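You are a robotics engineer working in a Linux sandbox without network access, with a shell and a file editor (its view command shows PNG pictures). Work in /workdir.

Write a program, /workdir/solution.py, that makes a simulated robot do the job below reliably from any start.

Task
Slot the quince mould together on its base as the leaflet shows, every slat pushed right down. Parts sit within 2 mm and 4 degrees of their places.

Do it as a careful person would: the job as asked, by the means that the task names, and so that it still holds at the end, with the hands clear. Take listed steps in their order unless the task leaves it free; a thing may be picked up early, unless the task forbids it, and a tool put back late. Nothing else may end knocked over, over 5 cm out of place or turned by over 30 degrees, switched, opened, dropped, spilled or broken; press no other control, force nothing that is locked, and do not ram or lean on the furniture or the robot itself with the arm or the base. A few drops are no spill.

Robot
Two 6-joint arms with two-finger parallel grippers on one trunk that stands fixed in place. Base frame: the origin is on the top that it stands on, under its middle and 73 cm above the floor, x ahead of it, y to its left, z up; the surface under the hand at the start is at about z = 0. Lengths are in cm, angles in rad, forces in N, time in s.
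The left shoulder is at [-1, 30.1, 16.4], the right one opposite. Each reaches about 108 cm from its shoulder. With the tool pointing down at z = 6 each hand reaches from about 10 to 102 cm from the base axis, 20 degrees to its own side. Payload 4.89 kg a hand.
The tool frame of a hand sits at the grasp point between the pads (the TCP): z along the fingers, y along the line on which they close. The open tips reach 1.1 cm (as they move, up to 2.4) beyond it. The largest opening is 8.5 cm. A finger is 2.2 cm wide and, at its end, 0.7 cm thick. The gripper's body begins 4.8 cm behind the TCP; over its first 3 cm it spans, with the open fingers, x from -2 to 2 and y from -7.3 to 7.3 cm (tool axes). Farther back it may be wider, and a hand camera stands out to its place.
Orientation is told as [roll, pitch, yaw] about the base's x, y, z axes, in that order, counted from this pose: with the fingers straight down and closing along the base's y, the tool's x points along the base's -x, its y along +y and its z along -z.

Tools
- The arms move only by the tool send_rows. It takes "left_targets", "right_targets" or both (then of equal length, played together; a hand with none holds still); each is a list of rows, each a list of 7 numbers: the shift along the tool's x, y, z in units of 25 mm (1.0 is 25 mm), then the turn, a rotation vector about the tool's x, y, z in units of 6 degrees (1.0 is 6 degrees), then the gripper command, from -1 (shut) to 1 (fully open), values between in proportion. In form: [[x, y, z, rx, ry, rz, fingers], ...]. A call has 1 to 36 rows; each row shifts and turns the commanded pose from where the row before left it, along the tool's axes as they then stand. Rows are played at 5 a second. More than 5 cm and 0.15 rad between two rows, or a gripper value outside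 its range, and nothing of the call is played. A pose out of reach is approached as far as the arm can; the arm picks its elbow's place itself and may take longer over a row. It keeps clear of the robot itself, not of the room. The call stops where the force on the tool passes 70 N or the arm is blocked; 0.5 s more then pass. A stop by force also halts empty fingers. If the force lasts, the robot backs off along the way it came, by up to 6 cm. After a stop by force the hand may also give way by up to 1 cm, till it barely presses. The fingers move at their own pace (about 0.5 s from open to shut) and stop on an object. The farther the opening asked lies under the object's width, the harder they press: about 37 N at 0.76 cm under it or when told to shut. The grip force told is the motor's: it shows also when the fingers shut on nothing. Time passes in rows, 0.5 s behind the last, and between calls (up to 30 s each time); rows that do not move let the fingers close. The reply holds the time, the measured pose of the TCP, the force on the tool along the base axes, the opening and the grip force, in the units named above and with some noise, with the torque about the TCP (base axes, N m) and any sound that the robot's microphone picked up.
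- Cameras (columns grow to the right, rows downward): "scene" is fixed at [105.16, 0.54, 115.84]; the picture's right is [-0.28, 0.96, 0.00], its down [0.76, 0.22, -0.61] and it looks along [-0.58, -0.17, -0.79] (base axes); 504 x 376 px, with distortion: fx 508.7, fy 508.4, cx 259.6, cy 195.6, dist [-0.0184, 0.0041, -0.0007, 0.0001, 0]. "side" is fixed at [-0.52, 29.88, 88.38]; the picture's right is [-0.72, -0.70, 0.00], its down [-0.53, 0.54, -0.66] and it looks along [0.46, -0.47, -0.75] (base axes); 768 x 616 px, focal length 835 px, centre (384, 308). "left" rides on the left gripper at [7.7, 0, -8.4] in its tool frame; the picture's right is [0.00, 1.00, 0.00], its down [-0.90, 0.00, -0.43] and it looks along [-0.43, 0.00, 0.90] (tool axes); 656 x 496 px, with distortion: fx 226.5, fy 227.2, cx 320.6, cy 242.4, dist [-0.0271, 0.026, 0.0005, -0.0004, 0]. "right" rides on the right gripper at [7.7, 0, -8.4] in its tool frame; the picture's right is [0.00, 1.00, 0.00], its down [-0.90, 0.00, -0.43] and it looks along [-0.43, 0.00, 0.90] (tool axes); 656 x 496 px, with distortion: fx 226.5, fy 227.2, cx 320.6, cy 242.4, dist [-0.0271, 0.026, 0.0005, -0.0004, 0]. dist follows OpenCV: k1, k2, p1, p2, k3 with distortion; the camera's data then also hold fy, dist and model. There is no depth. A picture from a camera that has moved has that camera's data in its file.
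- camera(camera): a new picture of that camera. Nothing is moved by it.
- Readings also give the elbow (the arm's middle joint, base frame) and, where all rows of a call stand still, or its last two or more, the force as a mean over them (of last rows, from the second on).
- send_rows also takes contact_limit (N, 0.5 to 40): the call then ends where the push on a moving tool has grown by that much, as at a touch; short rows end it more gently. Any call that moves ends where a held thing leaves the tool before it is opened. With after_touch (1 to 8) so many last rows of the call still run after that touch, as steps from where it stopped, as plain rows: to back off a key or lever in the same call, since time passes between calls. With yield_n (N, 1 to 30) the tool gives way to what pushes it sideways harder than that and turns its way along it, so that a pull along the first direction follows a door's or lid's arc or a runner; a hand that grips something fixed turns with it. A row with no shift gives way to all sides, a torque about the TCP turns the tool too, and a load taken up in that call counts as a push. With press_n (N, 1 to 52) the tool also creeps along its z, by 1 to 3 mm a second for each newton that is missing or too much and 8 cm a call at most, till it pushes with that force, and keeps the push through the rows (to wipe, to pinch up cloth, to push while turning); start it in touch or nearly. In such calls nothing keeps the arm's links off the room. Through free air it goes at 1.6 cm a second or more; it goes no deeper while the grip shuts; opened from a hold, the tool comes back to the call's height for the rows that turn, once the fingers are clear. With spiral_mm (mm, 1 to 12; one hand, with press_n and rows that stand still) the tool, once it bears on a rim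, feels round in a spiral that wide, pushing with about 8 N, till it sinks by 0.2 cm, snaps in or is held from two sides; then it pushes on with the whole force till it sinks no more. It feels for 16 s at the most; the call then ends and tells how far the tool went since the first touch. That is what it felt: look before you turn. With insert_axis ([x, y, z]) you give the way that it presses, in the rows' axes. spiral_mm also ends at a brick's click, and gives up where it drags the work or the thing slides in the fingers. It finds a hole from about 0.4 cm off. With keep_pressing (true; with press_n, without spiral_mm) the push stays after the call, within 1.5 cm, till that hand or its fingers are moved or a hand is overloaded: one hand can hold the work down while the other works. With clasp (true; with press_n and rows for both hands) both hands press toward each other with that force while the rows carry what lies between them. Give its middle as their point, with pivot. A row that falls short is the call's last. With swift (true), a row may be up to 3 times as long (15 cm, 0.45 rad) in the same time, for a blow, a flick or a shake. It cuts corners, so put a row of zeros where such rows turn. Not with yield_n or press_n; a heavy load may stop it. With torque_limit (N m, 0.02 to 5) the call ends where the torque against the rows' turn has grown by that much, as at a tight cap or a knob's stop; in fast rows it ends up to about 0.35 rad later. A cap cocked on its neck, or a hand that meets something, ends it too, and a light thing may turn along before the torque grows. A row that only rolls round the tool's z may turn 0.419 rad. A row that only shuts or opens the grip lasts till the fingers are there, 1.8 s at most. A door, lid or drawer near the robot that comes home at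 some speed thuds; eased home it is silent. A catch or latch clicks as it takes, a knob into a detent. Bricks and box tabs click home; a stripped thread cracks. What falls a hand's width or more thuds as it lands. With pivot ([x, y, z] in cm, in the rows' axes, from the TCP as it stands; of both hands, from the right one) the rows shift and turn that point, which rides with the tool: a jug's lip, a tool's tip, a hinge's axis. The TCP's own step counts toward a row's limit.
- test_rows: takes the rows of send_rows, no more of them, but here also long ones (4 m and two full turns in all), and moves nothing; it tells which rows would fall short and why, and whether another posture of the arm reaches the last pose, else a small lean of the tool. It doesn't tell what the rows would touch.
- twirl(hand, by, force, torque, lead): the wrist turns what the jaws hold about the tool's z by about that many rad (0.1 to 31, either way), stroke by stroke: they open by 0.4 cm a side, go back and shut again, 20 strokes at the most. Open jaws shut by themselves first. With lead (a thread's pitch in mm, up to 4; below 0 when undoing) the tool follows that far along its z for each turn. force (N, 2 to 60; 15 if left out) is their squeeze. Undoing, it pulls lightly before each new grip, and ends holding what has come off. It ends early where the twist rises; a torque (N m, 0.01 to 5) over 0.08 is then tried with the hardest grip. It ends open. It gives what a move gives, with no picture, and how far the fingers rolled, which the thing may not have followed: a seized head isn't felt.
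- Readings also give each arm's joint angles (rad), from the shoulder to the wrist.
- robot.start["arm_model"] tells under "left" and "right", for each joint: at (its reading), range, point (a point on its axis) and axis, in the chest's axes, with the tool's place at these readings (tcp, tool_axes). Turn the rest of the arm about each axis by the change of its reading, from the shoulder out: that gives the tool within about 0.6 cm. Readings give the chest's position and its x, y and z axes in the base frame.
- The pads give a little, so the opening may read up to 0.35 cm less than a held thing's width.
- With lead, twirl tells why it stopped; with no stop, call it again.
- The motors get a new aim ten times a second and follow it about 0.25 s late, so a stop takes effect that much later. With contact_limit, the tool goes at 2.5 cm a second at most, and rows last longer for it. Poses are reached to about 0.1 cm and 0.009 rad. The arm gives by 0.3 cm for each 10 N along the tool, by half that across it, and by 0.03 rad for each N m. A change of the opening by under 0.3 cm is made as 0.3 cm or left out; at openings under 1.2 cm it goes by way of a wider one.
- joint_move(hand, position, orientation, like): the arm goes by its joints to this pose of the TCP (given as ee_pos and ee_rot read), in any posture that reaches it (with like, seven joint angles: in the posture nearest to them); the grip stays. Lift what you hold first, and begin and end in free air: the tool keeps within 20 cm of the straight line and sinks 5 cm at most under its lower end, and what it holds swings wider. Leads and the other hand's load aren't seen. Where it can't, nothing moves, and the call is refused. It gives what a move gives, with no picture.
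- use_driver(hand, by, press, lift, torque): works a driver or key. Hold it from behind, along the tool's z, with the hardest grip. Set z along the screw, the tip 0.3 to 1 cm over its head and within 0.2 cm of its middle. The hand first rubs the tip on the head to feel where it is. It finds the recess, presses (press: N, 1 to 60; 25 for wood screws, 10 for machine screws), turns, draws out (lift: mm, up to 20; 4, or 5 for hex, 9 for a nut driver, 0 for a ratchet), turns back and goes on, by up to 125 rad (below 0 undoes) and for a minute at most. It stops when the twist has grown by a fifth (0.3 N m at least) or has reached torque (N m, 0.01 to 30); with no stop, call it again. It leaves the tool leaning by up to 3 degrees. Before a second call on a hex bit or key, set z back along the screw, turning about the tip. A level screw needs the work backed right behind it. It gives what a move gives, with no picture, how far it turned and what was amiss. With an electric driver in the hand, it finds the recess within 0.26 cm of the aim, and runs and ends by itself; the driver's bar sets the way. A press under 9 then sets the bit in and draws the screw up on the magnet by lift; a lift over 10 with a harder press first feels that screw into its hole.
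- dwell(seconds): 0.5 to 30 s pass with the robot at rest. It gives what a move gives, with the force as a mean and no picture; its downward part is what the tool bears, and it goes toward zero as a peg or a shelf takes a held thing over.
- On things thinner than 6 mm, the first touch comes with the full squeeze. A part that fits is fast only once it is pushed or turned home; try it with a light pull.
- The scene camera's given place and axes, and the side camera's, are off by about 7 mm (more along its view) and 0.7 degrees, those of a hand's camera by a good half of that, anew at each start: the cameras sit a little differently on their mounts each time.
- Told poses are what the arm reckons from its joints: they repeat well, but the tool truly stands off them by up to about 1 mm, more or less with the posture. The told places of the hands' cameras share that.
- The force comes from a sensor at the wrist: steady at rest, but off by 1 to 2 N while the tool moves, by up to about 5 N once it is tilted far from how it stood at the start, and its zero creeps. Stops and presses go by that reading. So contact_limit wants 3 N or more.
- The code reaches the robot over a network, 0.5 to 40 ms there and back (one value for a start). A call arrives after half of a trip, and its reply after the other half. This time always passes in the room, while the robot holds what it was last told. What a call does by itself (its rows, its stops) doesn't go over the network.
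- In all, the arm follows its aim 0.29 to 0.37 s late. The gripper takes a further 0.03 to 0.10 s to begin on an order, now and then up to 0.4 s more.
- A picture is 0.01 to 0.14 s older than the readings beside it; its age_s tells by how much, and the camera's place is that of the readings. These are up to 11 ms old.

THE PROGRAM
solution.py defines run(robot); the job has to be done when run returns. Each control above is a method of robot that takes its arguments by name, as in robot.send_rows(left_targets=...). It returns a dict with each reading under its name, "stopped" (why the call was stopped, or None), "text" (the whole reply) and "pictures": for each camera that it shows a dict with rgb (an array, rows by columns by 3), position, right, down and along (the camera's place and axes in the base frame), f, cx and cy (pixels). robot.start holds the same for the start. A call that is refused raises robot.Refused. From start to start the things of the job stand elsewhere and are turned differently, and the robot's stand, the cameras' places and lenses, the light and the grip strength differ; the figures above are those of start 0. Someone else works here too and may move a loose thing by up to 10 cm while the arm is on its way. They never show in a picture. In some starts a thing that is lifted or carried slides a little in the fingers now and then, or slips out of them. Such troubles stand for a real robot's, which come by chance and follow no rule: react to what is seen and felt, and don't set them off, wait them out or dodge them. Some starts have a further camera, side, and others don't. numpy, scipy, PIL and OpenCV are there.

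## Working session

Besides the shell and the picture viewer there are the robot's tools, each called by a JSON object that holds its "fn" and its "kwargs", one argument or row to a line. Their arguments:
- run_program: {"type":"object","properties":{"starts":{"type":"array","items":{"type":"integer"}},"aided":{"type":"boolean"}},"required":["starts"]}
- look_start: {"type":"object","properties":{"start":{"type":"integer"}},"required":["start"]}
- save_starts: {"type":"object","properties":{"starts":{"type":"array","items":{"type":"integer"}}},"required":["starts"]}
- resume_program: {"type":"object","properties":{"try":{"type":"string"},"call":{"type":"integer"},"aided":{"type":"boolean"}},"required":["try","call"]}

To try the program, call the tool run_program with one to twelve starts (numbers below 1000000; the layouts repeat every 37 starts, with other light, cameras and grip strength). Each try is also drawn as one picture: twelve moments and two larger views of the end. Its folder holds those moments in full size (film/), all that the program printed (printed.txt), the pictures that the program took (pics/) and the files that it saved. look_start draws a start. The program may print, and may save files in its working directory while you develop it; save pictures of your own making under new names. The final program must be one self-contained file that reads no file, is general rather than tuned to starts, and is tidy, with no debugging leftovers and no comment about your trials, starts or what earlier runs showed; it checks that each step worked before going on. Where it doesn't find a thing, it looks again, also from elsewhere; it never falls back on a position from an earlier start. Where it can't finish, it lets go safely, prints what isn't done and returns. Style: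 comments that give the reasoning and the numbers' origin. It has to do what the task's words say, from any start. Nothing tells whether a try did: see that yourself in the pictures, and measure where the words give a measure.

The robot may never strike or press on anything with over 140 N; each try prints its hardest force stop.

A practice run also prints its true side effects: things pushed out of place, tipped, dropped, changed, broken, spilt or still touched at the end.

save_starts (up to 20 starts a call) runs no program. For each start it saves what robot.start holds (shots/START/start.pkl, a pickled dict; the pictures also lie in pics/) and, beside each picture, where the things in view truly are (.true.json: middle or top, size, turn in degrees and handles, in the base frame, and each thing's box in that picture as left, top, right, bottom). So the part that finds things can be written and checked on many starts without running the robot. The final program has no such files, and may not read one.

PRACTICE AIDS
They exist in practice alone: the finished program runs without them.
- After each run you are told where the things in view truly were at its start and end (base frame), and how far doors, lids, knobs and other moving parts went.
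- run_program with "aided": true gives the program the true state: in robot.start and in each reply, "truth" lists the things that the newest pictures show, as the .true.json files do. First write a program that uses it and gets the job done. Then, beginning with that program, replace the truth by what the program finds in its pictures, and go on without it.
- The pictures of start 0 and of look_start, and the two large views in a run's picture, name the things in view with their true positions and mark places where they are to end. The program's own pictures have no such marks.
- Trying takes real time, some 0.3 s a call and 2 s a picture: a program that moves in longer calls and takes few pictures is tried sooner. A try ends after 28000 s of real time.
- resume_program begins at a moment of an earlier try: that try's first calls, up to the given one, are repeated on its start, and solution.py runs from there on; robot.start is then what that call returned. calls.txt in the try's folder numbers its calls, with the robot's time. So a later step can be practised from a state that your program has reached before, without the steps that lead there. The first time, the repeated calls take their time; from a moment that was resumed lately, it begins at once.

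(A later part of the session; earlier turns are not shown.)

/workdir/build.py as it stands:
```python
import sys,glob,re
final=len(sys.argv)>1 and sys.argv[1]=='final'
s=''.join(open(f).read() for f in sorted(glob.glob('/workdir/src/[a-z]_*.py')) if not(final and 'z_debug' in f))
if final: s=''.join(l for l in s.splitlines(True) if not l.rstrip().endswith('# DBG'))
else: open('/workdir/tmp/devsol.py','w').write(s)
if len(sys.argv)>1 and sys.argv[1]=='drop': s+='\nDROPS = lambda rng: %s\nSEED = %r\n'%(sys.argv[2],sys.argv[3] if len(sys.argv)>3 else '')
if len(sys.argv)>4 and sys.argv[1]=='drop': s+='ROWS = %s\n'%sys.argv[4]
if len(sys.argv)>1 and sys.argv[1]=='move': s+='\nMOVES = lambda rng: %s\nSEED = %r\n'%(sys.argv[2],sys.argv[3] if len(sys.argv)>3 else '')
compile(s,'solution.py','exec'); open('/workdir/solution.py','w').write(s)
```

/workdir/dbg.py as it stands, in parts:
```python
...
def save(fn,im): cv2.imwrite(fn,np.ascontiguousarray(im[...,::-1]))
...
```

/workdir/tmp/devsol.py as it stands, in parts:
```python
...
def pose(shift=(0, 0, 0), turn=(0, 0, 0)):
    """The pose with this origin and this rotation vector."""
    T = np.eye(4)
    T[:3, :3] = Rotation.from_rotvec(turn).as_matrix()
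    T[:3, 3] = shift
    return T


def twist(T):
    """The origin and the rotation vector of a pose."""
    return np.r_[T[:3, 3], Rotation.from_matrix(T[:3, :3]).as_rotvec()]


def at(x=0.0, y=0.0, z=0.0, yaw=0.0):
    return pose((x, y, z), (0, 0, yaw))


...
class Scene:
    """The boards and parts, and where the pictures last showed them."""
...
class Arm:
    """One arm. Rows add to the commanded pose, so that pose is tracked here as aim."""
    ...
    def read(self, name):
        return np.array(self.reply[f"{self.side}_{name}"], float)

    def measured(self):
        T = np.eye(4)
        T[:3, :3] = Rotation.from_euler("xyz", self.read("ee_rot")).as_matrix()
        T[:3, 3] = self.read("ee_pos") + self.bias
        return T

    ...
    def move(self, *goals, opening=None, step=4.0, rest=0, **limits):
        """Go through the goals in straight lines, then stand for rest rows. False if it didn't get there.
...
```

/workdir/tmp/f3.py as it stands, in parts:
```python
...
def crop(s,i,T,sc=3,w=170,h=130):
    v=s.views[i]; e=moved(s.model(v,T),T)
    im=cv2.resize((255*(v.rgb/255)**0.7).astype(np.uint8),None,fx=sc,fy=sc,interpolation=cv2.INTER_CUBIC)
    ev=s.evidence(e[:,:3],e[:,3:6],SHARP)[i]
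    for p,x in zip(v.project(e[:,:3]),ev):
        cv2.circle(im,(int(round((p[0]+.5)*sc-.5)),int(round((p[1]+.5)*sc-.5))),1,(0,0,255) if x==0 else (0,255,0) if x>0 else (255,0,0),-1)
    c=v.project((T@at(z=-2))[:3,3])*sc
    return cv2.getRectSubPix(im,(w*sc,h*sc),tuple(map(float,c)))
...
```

```bash
cd /workdir && for s in 92 84; do echo == $s; grep -v "^NOTE.*joints\|^ spot\|^ grasp\|^ err\|^  load\|^SEATED\|^ part\|^leaflet\|no reach\|sliding\|pushed" runs/046_start$s/log.txt | cut -c1-170 | head -90; done
```

```text
== 92
calib right [ 0.06  -0.009  0.02   0.005 -0.004 -0.001 -0.105 -0.002  0.    -0.   ] 2.3832264523186497
calib left [-0.074 -0.127  0.671 -0.003  0.004  0.     0.207 -0.04   0.002  0.001] 3.7368013148954144
FEEL middle rail 16 was (-0.05 -0.01 0.50 | -0.2 -0.1 0.4) level (-0.05 -0.01 0.14 | 0.1 -0.2 0.4) [0.2 0.5 0.5]
  felt (-0.16 -0.00 0.14 | 0.1 -0.1 0.2) 0.61 [(-0.16, 0.61), (-0.85, 0.4), (-0.01, 0.45), (0.54, 0.36)]
  down 0.02
DELIBERATE DROP at row 7 of 16
STOP 114.3 deliberate
SETBACK Setback('the first side rail slipped out of the fingers')
FOUND first side rail [23, 24, 25, 26, 27, 28] (29.55 3.00 2.45 | -75.4 -6.5 -160.6) 0.153
PICK left roll -1 (-6.20 0.96 -2.60 | -90.0 0.0 0.0) at (23.76 1.22 4.07 | -14.6 6.5 19.4) 7.0 0.73
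MEET left (21.80 0.68 25.68 | -45.0 0.0 0.0) taker roll 0 (0.00 0.00 -0.66 | 0.0 0.0 0.0) (28.00 -1.37 26.37 | 45.0 0.0 0.0)
NOTE 205.2 the right upper arm leant on something, up to 38 N 
NOTE 205.2 hardest press of base, trunk or arm so far 38 N
NOTE 211.2 hardest press of base, trunk or arm so far 38 N
NOTE 214.5 hardest press of base, trunk or arm so far 38 N
NOTE 216.9 hardest press of base, trunk or arm so far 38 N
NOTE 220.2 hardest press of base, trunk or arm so far 38 N
NOTE 222.6 hardest press of base, trunk or arm so far 38 N
NOTE 226.1 hardest press of base, trunk or arm so far 38 N
NOTE 231.9 hardest press of base, trunk or arm so far 38 N
NOTE 235.4 hardest press of base, trunk or arm so far 38 N
NOTE 237.1 hardest press of base, trunk or arm so far 38 N
NOTE 240.3 hardest press of base, trunk or arm so far 38 N
FEEL first side rail 39 was (-0.06 0.01 0.66 | -0.0 -0.2 0.0) level (-0.06 0.01 -0.30 | -0.1 0.1 0.0) [-0.4  0.1  0.8]
  felt (1.06 -0.01 -0.29 | -0.1 0.1 -0.1) 0.73 [(1.06, 0.73), (1.26, 0.52), (0.84, 0.46), (0.52, 0.44)]
NOTE 243.0 hardest press of base, trunk or arm so far 38 N
NOTE 244.7 hardest press of base, trunk or arm so far 38 N
NOTE 246.1 hardest press of base, trunk or arm so far 38 N
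NOTE 247.6 hardest press of base, trunk or arm so far 38 N
NOTE 249.0 hardest press of base, trunk or arm so far 38 N
NOTE 250.5 hardest press of base, trunk or arm so far 38 N
NOTE 251.9 hardest press of base, trunk or arm so far 38 N
NOTE 253.4 hardest press of base, trunk or arm so far 38 N
NOTE 255.1 hardest press of base, trunk or arm so far 38 N
NOTE 256.4 hardest press of base, trunk or arm so far 38 N
NOTE 257.7 hardest press of base, trunk or arm so far 38 N
NOTE 259.0 hardest press of base, trunk or arm so far 38 N
NOTE 260.7 hardest press of base, trunk or arm so far 38 N
NOTE 262.0 hardest press of base, trunk or arm so far 38 N
NOTE 263.6 hardest press of base, trunk or arm so far 38 N
  down 0.02
NOTE 265.1 hardest press of base, trunk or arm so far 38 N
NOTE 266.8 hardest press of base, trunk or arm so far 38 N
NOTE 271.7 hardest press of base, trunk or arm so far 38 N
NOTE 275.8 hardest press of base, trunk or arm so far 38 N
NOTE 276.8 hardest press of base, trunk or arm so far 38 N
NOTE 280.5 hardest press of base, trunk or arm so far 38 N
NOTE 282.3 hardest press of base, trunk or arm so far 38 N
NOTE 284.1 hardest press of base, trunk or arm so far 38 N
NOTE 288.0 hardest press of base, trunk or arm so far 38 N
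NOTE 289.7 hardest press of base, trunk or arm so far 38 N
NOTE 291.1 hardest press of base, trunk or arm so far 38 N
NOTE 292.6 hardest press of base, trunk or arm so far 38 N
NOTE 293.9 hardest press of base, trunk or arm so far 38 N
NOTE 295.2 hardest press of base, trunk or arm so far 38 N
NOTE 296.5 hardest press of base, trunk or arm so far 38 N
NOTE 298.4 hardest press of base, trunk or arm so far 38 N
NOTE 299.7 hardest press of base, trunk or arm so far 38 N
NOTE 301.3 hardest press of base, trunk or arm so far 38 N
  down 0.01
NOTE 302.8 hardest press of base, trunk or arm so far 38 N
NOTE 304.5 hardest press of base, trunk or arm so far 38 N
NOTE 310.4 hardest press of base, trunk or arm so far 38 N
NOTE 313.9 hardest press of base, trunk or arm so far 38 N
NOTE 315.0 hardest press of base, trunk or arm so far 38 N
NOTE 318.7 hardest press of base, trunk or arm so far 38 N
NOTE 320.3 hardest press of base, trunk or arm so far 38 N
NOTE 322.2 hardest press of base, trunk or arm so far 38 N
DELIBERATE DROP at row 4 of 10
NOTE 325.8 hardest press of base, trunk or arm so far 38 N
STOP 325.8 deliberate
SETBACK Setback('the first thin slat slipped out of the fingers')
NOTE 327.9 hardest press of base, trunk or arm so far 38 N
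NOTE 329.6 hardest press of base, trunk or arm so far 38 N
NOTE 333.3 hardest press of base, trunk or arm so far 38 N
NOTE 336.3 hardest press of base, trunk or arm so far 38 N
NOTE 339.6 hardest press of base, trunk or arm so far 38 N
NOTE 342.6 hardest press of base, trunk or arm so far 38 N
NOTE 346.4 hardest press of base, trunk or arm so far 38 N
FOUND first thin slat [57, 58, 59, 60, 61, 62] (28.33 -30.69 3.77 | 23.8 -0.7 179.7) 0.088
SLIDE right False (37.62 -31.54 5.20 | 0.0 0.0 -0.3) [-6.2    0.034  0.   ] 4.2
NOTE 375.5 hardest press of base, trunk or arm so far 38 N
NOTE 376.8 hardest press of base, trunk or arm so far 38 N
NOTE 380.7 hardest press of base, trunk or arm so far 38 N
NOTE 383.0 hardest press of base, trunk or arm so far 38 N
NOTE 385.3 hardest press of base, trunk or arm so far 38 N
NOTE 387.6 hardest press of base, trunk or arm so far 38 N
NOTE 389.9 hardest press of base, trunk or arm so far 38 N
NOTE 392.2 hardest press of base, trunk or arm so far 38 N
NOTE 394.1 hardest press of base, trunk or arm so far 38 N
== 84
calib right [ 0.022 -0.672 -0.801 -0.011  0.001 -0.003  0.683 -0.208 -0.001  0.003] 2.0023073740013584
calib left [ 0.207  0.379  0.53  -0.002  0.01   0.001 -0.695 -0.245  0.001  0.004] 1.9553338624973549
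DELIBERATE DROP at row 4 of 16
STOP 72.1 deliberate
SETBACK Setback('the middle rail slipped out of the fingers')
FOUND middle rail [15, 16, 17, 18, 19, 20] (22.26 16.82 2.10 | 90.0 0.0 -174.0) 0.154
FOUND middle rail [21, 22, 23, 24, 25, 26] (22.29 16.79 2.10 | 90.0 0.0 -173.9) 0.165
SLIDE left False (9.06 15.39 4.40 | 0.0 0.0 6.1) [8.651 0.917 0.   ] 1.7
FOUND middle rail [28, 29, 30, 31, 32, 33] (30.26 17.67 2.10 | 90.0 0.0 -173.8) 0.182
PICK right roll 1 (7.30 -0.46 -2.60 | 90.0 0.0 0.0) at (37.52 18.46 2.56 | -0.0 -0.0 6.2) 7.0 0.43
MEET right (35.30 -0.33 25.33 | 45.0 0.0 0.0) taker roll 0 (0.00 0.00 -0.67 | 0.0 0.0 0.0) (28.00 1.37 26.37 | -45.0 0.0 0.0)
FEEL middle rail 38 was (-0.04 0.00 0.53 | -0.0 -0.4 0.0) level (-0.04 0.00 0.48 | -0.2 -0.4 0.0) [-0.1 -0.2  0.6]
  felt (-0.05 0.00 0.53 | -0.2 -0.5 -0.0) 0.68 [(-0.05, 0.68), (0.1, 0.56), (0.58, 0.47), (-0.54, 0.45)]
  down 0.04
  down 0.05
  down 0.04
  down -0.06
DELIBERATE DROP at row 7 of 12
STOP 440.7 deliberate
SETBACK Setback('the second thin slat slipped out of the fingers')
FOUND second thin slat [64, 65, 66, 67, 68, 69] (23.53 -25.86 1.86 | -140.6 0.4 179.2) 0.033
FOUND second thin slat [70, 71, 72, 73, 74, 75] (23.57 -25.82 1.81 | -141.6 0.3 179.2) 0.045
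SLIDE right False (32.56 -26.75 4.40 | 0.0 0.0 89.2) [-3.7    0.054  0.   ] 9.9
FOUND second thin slat [77, 78, 79, 80, 81, 82] (20.79 -25.90 1.75 | -140.7 0.1 179.7) 0.033
FOUND second thin slat [83, 84, 85, 86, 87, 88] (20.79 -25.89 1.82 | 140.5 -0.6 -0.5) 0.045
SLIDE right False (30.50 -25.97 5.43 | 17.2 0.1 89.5) [-8.7    0.075  0.   ] 9.4
FOUND second thin slat [93, 94, 95, 96, 97, 98] (55.94 -44.03 2.25 | 132.7 -4.3 94.7) 0.023
FOUND second thin slat [102, 103, 104, 105, 106, 107] (12.93 -25.82 1.84 | -139.5 -0.1 179.8) 0.054
FOUND second thin slat [112, 113, 114, 115, 116] (12.91 -25.84 1.82 | -139.5 0.0 179.9) 0.072
NOTE 865.8 stops so far 1
STOP 865.8 stopped in row 26 (left hand): the arm was blocked (arm near the other arm); the commanded pose is now the mea
SETBACK Setback('the left arm was held up')
NOTE 867.9 stops so far 1
NOTE 873.6 stops so far 1
NOTE 877.9 stops so far 1
NOTE 883.6 stops so far 1
NOTE 886.9 stops so far 1
NOTE 891.1 stops so far 1
NOTE 894.3 stops so far 1
NOTE 897.7 stops so far 1
NOTE 900.1 stops so far 1
NOTE 903.5 stops so far 1
NOTE 905.8 stops so far 1
NOTE 909.2 stops so far 1
FOUND second thin slat [123, 124, 125, 126, 127, 128] (52.60 -46.74 5.32 | -81.0 -41.6 164.5) 0.023
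NOTE 934.5 stops so far 1
NOTE 940.5 stops so far 1
NOTE 945.4 stops so far 1
NOTE 951.2 stops so far 1
NOTE 956.2 stops so far 1
FOUND second thin slat [129, 130, 131, 132, 133] (58.26 -43.30 2.43 | -179.3 0.0 90.0) 0.042
NOTE 976.5 stops so far 1
NOTE 979.9 stops so far 1
NOTE 982.3 stops so far 1
NOTE 985.8 stops so far 1
NOTE 988.2 stops so far 1
NOTE 991.6 stops so far 1
FOUND second thin slat [134, 135, 136, 137, 138, 139] (12.92 -25.81 1.83 | -139.3 -0.1 179.8) 0.056
NOTE 1015.7 stops so far 1
NOTE 1021.4 stops so far 1
NOTE 1024.8 stops so far 1
NOTE 1028.9 stops so far 1
NOTE 1034.0 stops so far 1
NOTE 1037.3 stops so far 1
NOTE 1039.9 stops so far 1
NOTE 1043.3 stops so far 1
NOTE 1045.9 stops so far 1
FOUND second thin slat [143, 144, 145, 146, 147] (12.94 -25.87 1.77 | -139.3 0.3 -180.0) 0.071
NOTE 1069.1 stops so far 1
NOTE 1075.0 stops so far 1
NOTE 1078.3 stops so far 1
NOTE 1082.5 stops so far 1
NOTE 1086.7 stops so far 1
NOTE 1090.1 stops so far 1
NOTE 1092.5 stops so far 1
NOTE 1095.9 stops so far 1
NOTE 1098.2 stops so far 1
NOTE 1101.6 stops so far 1
FOUND second thin slat [151, 152, 153, 154, 155, 156] (24.12 51.75 1.28 | -130.0 0.1 -180.0) 0.016
NOTE 1121.8 stops so far 1
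PICK right roll 2 (-2.88 -0.00 -4.63 | 180.0 -17.2 0.0) at (10.05 -24.32 3.56 | -41.9 12.7 -11.3) 2.4 4.0
NOTE 1126.3 stops so far 1
NOTE 1131.2 stops so far 1
NOTE 1132.9 stops so far 1
NOTE 1135.2 stops so far 1
NOTE 1138.5 stops so far 1
NOTE 1142.1 stops so far 1
MEET right (24.55 -1.00 26.00 | 45.0 0.0 0.0) taker roll 1 (3.60 -1.93 -2.25 | 90.0 0.0 0.0) (31.44 0.61 27.12 | -43.7 -12.1 -12.3)
NOTE 1146.6 stops so far 1
NOTE 1147.6 stops so far 1
```

View /workdir/runs/046_start92/film.png

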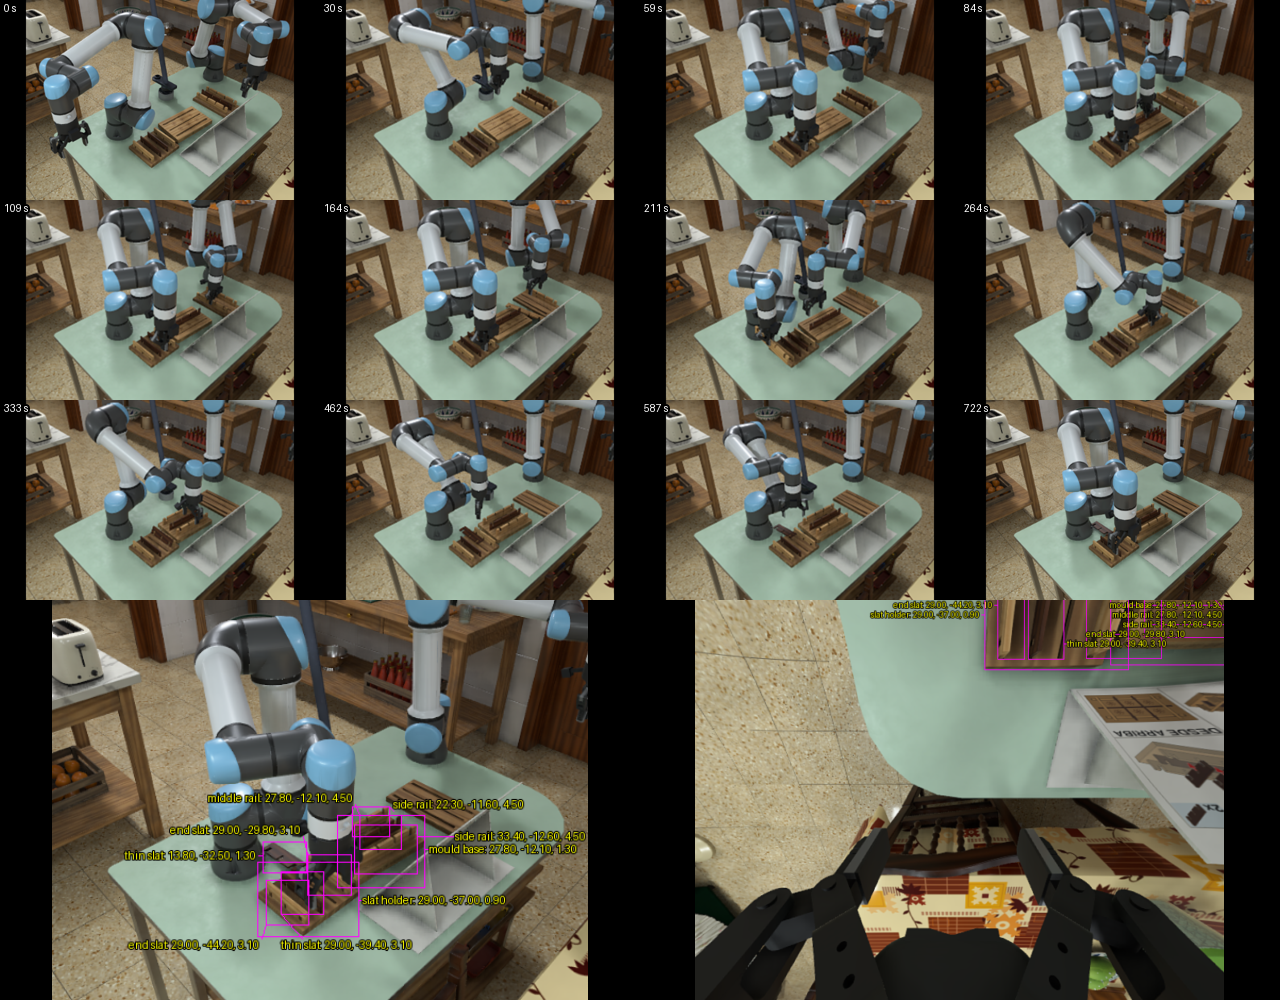

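```bash
cd /workdir && grep -H "leant\|leaned on" runs/*/log.txt | cut -c1-150; echo; grep -h "^NOTE" runs/0[2-4]*/log.txt | cut -d' ' -f3- | sed 's/[0-9.-]\+/N/g' | cut -c1-70 | sort | uniq -c | sort -rn | head -20; grep -v "^NOTE\|^ spot\|^ grasp\|^ err\|^  load\|^SEATED\|^ part\|^leaflet\|pushed" runs/046_start92/log.txt | tail -n +14 | cut -c1-170 | uniq | head -80
```

```text
runs/045_start108/log.txt:NOTE 942.5 the left upper arm leant on something, up to 5 N 
runs/046_start92/log.txt:NOTE 205.2 the right upper arm leant on something, up to 38 N 

    166 stops so far N
    136 hardest press of base, trunk or arm so far N N
    112 stops so far N, the hardest at N N
     43 left hand out of reach, approached as far as the arm can row N (row N:
      5 heard thud
      3 right hand out of reach, approached as far as the arm can row N (row N
      1 the right upper arm leant on something, up to N N 
      1 the left upper arm leant on something, up to N N 
      1 heard thud, thud
  down 0.02
  down 0.01
DELIBERATE DROP at row 4 of 10
STOP 325.8 deliberate
SETBACK Setback('the first thin slat slipped out of the fingers')
FOUND first thin slat [57, 58, 59, 60, 61, 62] (28.33 -30.69 3.77 | 23.8 -0.7 179.7) 0.088
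SLIDE right False (37.62 -31.54 5.20 | 0.0 0.0 -0.3) [-6.2    0.034  0.   ] 4.2
  sliding True [ 0.  -0.4  0.2]
  sliding True [0.5 0.5 0.1]
  sliding True [ 0.  -0.1  0. ]
  sliding True [0.6 0.6 0.1]
  sliding True [ 0.2 -0.1 -0.3]
FOUND first thin slat [64, 65, 66, 67, 68, 69] (25.26 -32.72 2.10 | -90.0 0.0 0.0) 0.105
SLIDE right False (34.56 -32.71 4.40 | 0.0 0.0 0.0) [-3.7   -0.003  0.   ] 9.1
  sliding True [ 0.6 -0.2  0.4]
  sliding True [0.6 0.1 0. ]
  sliding True [ 0.4 -0.3  0.6]
FOUND first thin slat [71, 72, 73, 74, 75, 76] (22.24 -32.73 2.10 | -90.0 0.0 0.2) 0.128
  no reach left (19.29 -32.74 4.27 | 0.0 -17.2 -179.8) (row 12: the arm would meet the other arm; short by 8.0 cm and 0.297 r
  no reach left (19.29 -32.74 4.12 | 0.0 -17.2 -179.8) (row 12: the arm would meet the other arm; short by 8.0 cm and 0.297 r
  no reach left (19.29 -32.74 4.42 | 0.0 -17.2 -179.8) (row 12: the arm would meet the other arm; short by 8.0 cm and 0.297 r
  no reach right (19.29 -32.74 4.12 | 0.0 -17.2 -179.8) (row 6: the arm would meet the robot's body; short by 0.8 cm and 0.105
  no reach right (19.29 -32.74 4.42 | 0.0 -17.2 -179.8) (row 6: the arm would meet the robot's body; short by 0.8 cm and 0.105
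  no reach right (19.29 -32.74 4.27 | 0.0 -17.2 -179.8) (row 6: the arm would meet the robot's body; short by 0.8 cm and 0.105
SLIDE right False (31.54 -32.69 4.40 | 0.0 0.0 0.2) [-3.    -0.011  0.   ] 11.2
  sliding True [ 1.2 -0.1 -0.4]
  sliding True [ 0.8 -0.3 -0.1]
FOUND first thin slat [78, 79, 80, 81, 82] (19.92 -32.74 1.93 | 88.8 13.4 179.9) 0.126
  no reach right (25.42 -32.75 17.00 | 0.0 0.0 -0.1) (row 5: the arm would meet the robot's body; short by 2.5 cm and 0.0 r
  no reach left (25.42 -32.75 17.00 | 0.0 0.0 -0.1) (row 12: the arm would meet the other arm; short by 2.8 cm and 0.0 rad
  no reach right (25.42 -32.75 17.00 | 0.0 0.0 -0.1) (row 8: the arm would meet the robot's body; short by 1.6 cm and 0.0 r
  no reach left (25.42 -32.75 17.00 | 0.0 0.0 -0.1) (row 12: the arm would meet the other arm; short by 2.5 cm and 0.0 rad
  no reach right (25.42 -33.55 17.00 | 0.0 0.0 -0.1) (row 8: the arm would meet the robot's body; short by 2.8 cm and 0.0 r
  no reach left (25.42 -33.55 17.00 | 0.0 0.0 -0.1) (row 12: the arm would meet the other arm; short by 1.4 cm and 0.0 rad
  no reach right (25.72 -32.75 17.00 | 0.0 0.0 89.9) (row 9: the arm would meet the robot's body; short by 2.2 cm and 0.0 r
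  no reach left (25.72 -32.75 17.00 | 0.0 0.0 89.9) (row 14: the arm would meet the other arm; short by 0.6 cm and 0.0 rad
  no reach right (25.42 -31.95 17.00 | 0.0 0.0 -0.1) (row 8: the arm would meet the robot's body; short by 2.0 cm and 0.0 r
  no reach left (25.42 -31.95 17.00 | 0.0 0.0 -0.1) (row 12: the arm would meet the other arm; short by 3.4 cm and 0.0 rad
  no reach right (25.42 -33.55 17.00 | 0.0 0.0 -0.1) (row 8: the arm would meet the robot's body; short by 1.9 cm and 0.0 r
  no reach left (25.42 -33.55 17.00 | 0.0 0.0 -0.1) (row 12: the arm would meet the other arm; short by 1.1 cm and 0.0 rad
  no reach right (25.52 -32.75 17.00 | 0.0 0.0 89.9) (row 9: the arm would meet the robot's body; short by 1.4 cm and 0.0 r
  no reach left (25.52 -32.75 17.00 | 0.0 0.0 89.9) (row 14: the arm would meet the other arm; short by 1.2 cm and 0.0 rad
  no reach right (25.42 -31.95 17.00 | 0.0 0.0 -0.1) (row 8: the arm would meet the robot's body; short by 1.2 cm and 0.0 r
  no reach left (25.42 -31.95 17.00 | 0.0 0.0 -0.1) (row 12: the arm would meet the other arm; short by 3.1 cm and 0.0 rad
SLIDE right False (29.63 -32.75 4.63 | -0.0 17.2 -0.1) [-3.7    0.005  0.   ] 7.6
  sliding True [ 0.1 -0.4  0. ]
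  sliding True [ 0.5 -0.3  0.1]
  sliding True [-0.2 -0.3  0. ]
FOUND first thin slat [84, 85, 86, 87, 88] (16.77 -32.74 1.39 | 90.5 9.3 179.9) 0.164
  no reach left (19.45 -32.73 3.88 | 0.5 -7.9 179.7) (row 11: the arm would meet the other arm; short by 0.4 cm and 0.017 r
  no reach left (19.43 -32.73 4.03 | 0.5 -7.9 179.7) (row 11: the arm would meet the other arm; short by 0.4 cm and 0.017 r
  no reach left (19.40 -32.73 4.18 | 0.5 -7.9 179.7) (row 11: the arm would meet the other arm; short by 0.4 cm and 0.017 r
  no reach right (19.45 -32.73 3.88 | 0.5 -7.9 179.7) (row 6: the arm would meet the robot's body; short by 1.2 cm and 0.14 
  no reach right (19.43 -32.73 4.03 | 0.5 -7.9 179.7) (row 6: the arm would meet the robot's body; short by 1.2 cm and 0.14 
  no reach right (19.40 -32.73 4.18 | 0.5 -7.9 179.7) (row 6: the arm would meet the robot's body; short by 1.2 cm and 0.14 
SLIDE right False (26.58 -32.76 4.63 | -0.0 17.2 -0.1) [-3.7    0.009  0.   ] 12.1
  sliding True [ 0.2  0.  -0.2]
  sliding True [ 0.6 -0.2 -0.3]
  sliding True [ 0.2 -0.5  0.1]
  no reach left (20.42 -27.91 17.00 | 0.0 0.0 80.2) (row 10: the arm would meet the other arm; short by 0.6 cm and 0.017 r
  no reach left (25.42 -27.91 17.00 | 0.0 0.0 80.2) (row 11: the arm would meet the other arm; short by 2.5 cm and 0.052 r
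  no reach left (25.42 -33.09 17.00 | 0.0 0.0 -80.2) (row 11: the arm would meet the other arm; short by 6.9 cm and 0.105 r
  no reach left (13.81 -20.50 17.00 | 0.0 0.0 0.0) (row 10: the arm would meet the other arm; short by 5.6 cm and 0.0 rad
  no reach left (8.81 -20.50 17.00 | 0.0 0.0 0.0) (row 10: the arm would meet the other arm; short by 6.0 cm and 0.0 rad
  no reach left (18.81 -20.50 17.00 | 0.0 0.0 0.0) (row 10: the arm would meet the other arm; short by 3.1 cm and 0.0 rad
FOUND first thin slat [93, 94, 95, 96, 97, 98] (13.95 -32.42 1.14 | -90.3 -7.3 -2.4) 0.151
FOUND first thin slat [99, 100, 101, 102] (13.95 -32.46 1.12 | -91.1 -7.2 -2.5) 0.091
  no reach left (18.05 -32.59 2.50 | 0.3 -9.9 177.5) (row 11: the arm would meet the other arm; short by 1.3 cm and 0.052 r
  no reach left (17.96 -32.58 3.19 | 0.3 -9.9 177.5) (row 11: the arm would meet the other arm; short by 1.4 cm and 0.052 r
  no reach right (18.05 -32.59 2.50 | 0.3 -9.9 177.5) (row 6: the arm would meet the robot's body; short by 2.0 cm and 0.244
  no reach left (17.88 -32.57 3.84 | 0.3 -9.9 177.5) (row 11: the arm would meet the other arm; short by 1.4 cm and 0.052 r
  no reach left (17.90 -32.57 3.69 | 0.3 -9.9 177.5) (row 11: the arm would meet the other arm; short by 1.4 cm and 0.052 r
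  no reach right (17.96 -32.58 3.19 | 0.3 -9.9 177.5) (row 6: the arm would meet the robot's body; short by 2.0 cm and 0.244
  no reach left (17.86 -32.57 3.98 | 0.3 -9.9 177.5) (row 11: the arm would meet the other arm; short by 1.6 cm and 0.052 r
  no reach right (17.90 -32.57 3.69 | 0.3 -9.9 177.5) (row 6: the arm would meet the robot's body; short by 2.1 cm and 0.262
  no reach right (17.88 -32.57 3.84 | 0.3 -9.9 177.5) (row 6: the arm would meet the robot's body; short by 2.1 cm and 0.262
  no reach right (17.86 -32.57 3.98 | 0.3 -9.9 177.5) (row 6: the arm would meet the robot's body; short by 2.1 cm and 0.262
```

```bash
cd /workdir && ls runs/046_start92/film; awk '$2>190 && $2<215' runs/046_start92/calls.txt; grep -n "NOTE 20[0-9]\|NOTE 19[0-9]" runs/046_start92/log.txt | head
```

```text
00_0s.png
01_30s.png
02_59s.png
03_84s.png
04_109s.png
05_164s.png
06_211s.png
07_264s.png
08_333s.png
09_462s.png
10_587s.png
11_722s.png
107 192.6 s send_rows
108 194.1 s send_rows
109 195.6 s send_rows
110 197.4 s send_rows
111 201.8 s send_rows
112 205.2 s send_rows
113 205.3 s test_rows
114 211.2 s send_rows
115 211.2 s camera
116 211.2 s test_rows
117 214.5 s send_rows
118 214.5 s camera
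119 214.6 s test_rows
87:NOTE 205.2 the right upper arm leant on something, up to 38 N 
88:NOTE 205.2 hardest press of base, trunk or arm so far 38 N
```

```bash
cd /workdir && python3 build.py >/dev/null; cat > solution.py <<'E'
import sys; sys.path.insert(0,'/workdir/tmp')
E
cat tmp/devsol.py >> solution.py; cat >> solution.py <<'E'

def run(robot):
    sc=Scene(); arm=Arm.__new__(Arm)
    arm.robot,arm.side,arm.scene,arm.sign,arm.reply,arm.opening,arm.bias,arm.held=robot,'right',sc,-1,robot.start,0,np.zeros(3),None
    arm.aim=a=arm.measured(); b=at(30,-52,17); d=twist(inv(a)@b)
    for k in range(1,21):
        T=a@pose(turn=d[3:]*k/20); T[:3,3]=a[:3,3]+(b-a)[:3,3]*k/20
        arm.move(T,rest=1)
        print(k,arm.read('ee_pos'),arm.read('wrist_force'),arm.read('elbow'),[q for q in arm.reply if 'leant' in q])
E
```

```text
(no output)
```

{"fn": "resume_program", "kwargs": {
  "try": "046_start92",
  "call": 111
}}

```text
start 92: the program ran to its end; ended at 224 s after 20 calls; force stops 0; side effects: quince rail is still touched; picture: runs/047_start92/film.png
truly, at the start (base frame, cm): mould base middle [27.8, -12.0, 1.3], turned -95.0 degrees; side rail middle [27.6, 21.2, 3.4], turned 0.0 degrees; middle rail middle [27.6, 16.4, 3.4], turned 0.0 degrees; side rail middle [27.6, 11.6, 3.4], turned 0.0 degrees; end slat middle [29.0, -29.8, 3.1], turned 0.0 degrees; thin slat middle [29.0, -34.6, 3.1], turned 0.0 degrees; thin slat middle [29.0, -39.4, 3.1], turned 0.0 degrees; end slat middle [29.0, -44.2, 3.1], turned 0.0 degrees; mould leaflet middle [50.5, -10.0, 13.3], turned -90.0 degrees
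truly, at the end (base frame, cm): mould base middle [27.8, -12.1, 1.3], turned -95.0 degrees; side rail middle [27.6, 21.4, 3.4], turned 1.0 degrees; middle rail middle [27.8, -12.1, 4.5], turned 85.0 degrees; side rail middle [30.5, -52.0, 14.9], turned 0.0 degrees; end slat middle [29.0, -29.8, 3.1], turned 0.0 degrees; thin slat middle [29.0, -34.6, 3.1], turned 0.0 degrees; thin slat middle [29.0, -39.4, 3.1], turned 0.0 degrees; end slat middle [29.0, -44.2, 3.1], turned 0.0 degrees; slat holder middle [29.0, -37.0, 0.9], turned -90.0 degrees
1 [28.09 -3.91 25.61] [-3.2  0.6  0.8] [-11.5  -47.19  54.81] []
2 [28.16 -6.49 25.18] [-2.5  0.2  0.5] [-13.98 -46.61  53.6 ] []
3 [28.29 -8.99 24.74] [-2.6  0.3  0.2] [-16.   -45.69  52.59] []
4 [ 28.35 -11.55  24.24] [-2.6  0.3  0.2] [-17.9  -44.21  51.5 ] []
5 [ 28.49 -14.03  23.82] [-2.8  0.2  0.5] [-19.41 -42.49  50.5 ] []
6 [ 28.54 -16.58  23.37] [-2.4  0.1  0.1] [-20.61 -40.5   49.49] []
7 [ 28.63 -19.09  22.93] [-2.6  0.2  0.4] [-21.39 -38.39  48.69] []
8 [ 28.78 -21.63  22.41] [-2.4  0.1  0.6] [-21.6  -36.21  48.21] []
9 [ 28.85 -24.21  21.97] [-2.4  0.7  0.3] [-21.71 -33.8   47.5 ] []
10 [ 29.06 -26.66  21.63] [2.4 4.3 1.2] [-21.61 -31.29  46.9 ] ['the right upper arm leant on something, up to 6 N']
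11 [ 29.75 -29.23  21.47] [24.7  4.1  5.1] [-20.82 -28.99  46.69] ['the right upper arm leant on something, up to 27 N']
12 [ 29.93 -31.84  21.11] [28.9 -1.4  6.5] [-19.89 -26.89  46.49] ['the right upper arm leant on something, up to 31 N']
13 [ 30.03 -34.41  20.69] [27.5 -1.9  5.9] [-18.81 -25.11  46.5 ] ['the right upper arm leant on something, up to 30 N']
14 [ 29.88 -36.67  20.04] [18.5  9.4  6.5] [-17.38 -23.59  46.7 ] ['the right upper arm leant on something, up to 27 N']
15 [ 29.93 -39.02  19.57] [18.6 16.8  6.6] [-16.  -22.2  46.9] ['the right upper arm leant on something, up to 26 N']
16 [ 30.14 -41.62  19.16] [23.  15.6  7.7] [-14.41 -21.4   47.5 ] ['the right upper arm leant on something, up to 29 N']
17 [ 30.34 -44.4   18.8 ] [27.3  6.6  8.5] [-12.79 -20.89  48.19] ['the right upper arm leant on something, up to 32 N']
18 [ 29.74 -46.9   17.96] [-0.4 -0.1  0.1] [-11.92 -20.57  48.39] ['the right upper arm leant on something, up to 31 N']
19 [ 29.79 -49.52  17.43] [-0.3  0.8  0. ] [-10.31 -20.61  49.29] []
20 [ 29.95 -52.02  17.03] [-0.6  0.6  0. ] [ -8.8  -20.9   50.21] []
```

```bash
cd /workdir && cp tmp/final_v7.py solution.py && ls runs/047_start92/film && python3 - <<'E'
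from PIL import Image
import glob
fs=sorted(glob.glob('/workdir/runs/047_start92/film/*.png'))
ims=[Image.open(f).convert('RGB') for f in fs]
print(ims[0].size)
sel=ims[3:12:2][:4]
w,h=sel[0].size
M=Image.new('RGB',(2*w,2*h))
for k,i in enumerate(sel): M.paste(i,((k%2)*w,(k//2)*h))
M.save('/workdir/tmp/a.png')
E
grep -B6 -A3 "leant" runs/045_start108/log.txt | cut -c1-160
```

```text
00_0s.png
01_17s.png
02_40s.png
03_54s.png
04_66s.png
05_84s.png
06_96s.png
07_116s.png
08_129s.png
09_174s.png
10_206s.png
11_224s.png
(640, 400)
SETBACK Setback('the right arm was held up')
NOTE 927.2 stops so far 3, the hardest at 120 N
NOTE 929.5 stops so far 3, the hardest at 120 N
NOTE 931.8 stops so far 3, the hardest at 120 N
NOTE 933.2 stops so far 3, the hardest at 120 N
NOTE 935.2 stops so far 3, the hardest at 120 N
NOTE 942.5 the left upper arm leant on something, up to 5 N 
NOTE 942.5 stops so far 3, the hardest at 120 N
NOTE 946.9 stops so far 3, the hardest at 120 N
NOTE 950.2 stops so far 3, the hardest at 120 N
```

View /workdir/tmp/a.png

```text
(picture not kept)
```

```bash
cd /workdir && md5sum solution.py tmp/final_v7.py && python3 - <<'E'
from PIL import Image
ims=[Image.open(f'/workdir/runs/047_start92/film/{n}.png').convert('RGB').crop((120,0,520,400)).resize((700,700),Image.BICUBIC) for n in ('10_206s','11_224s')]
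M=Image.new('RGB',(1400,700))
for k,i in enumerate(ims): M.paste(i,(700*k,0))
M.save('/workdir/tmp/a.png')
E
```

```text
0fa62b6bae4ad667f240c9c4d23e6fc4  solution.py
0fa62b6bae4ad667f240c9c4d23e6fc4  tmp/final_v7.py
```

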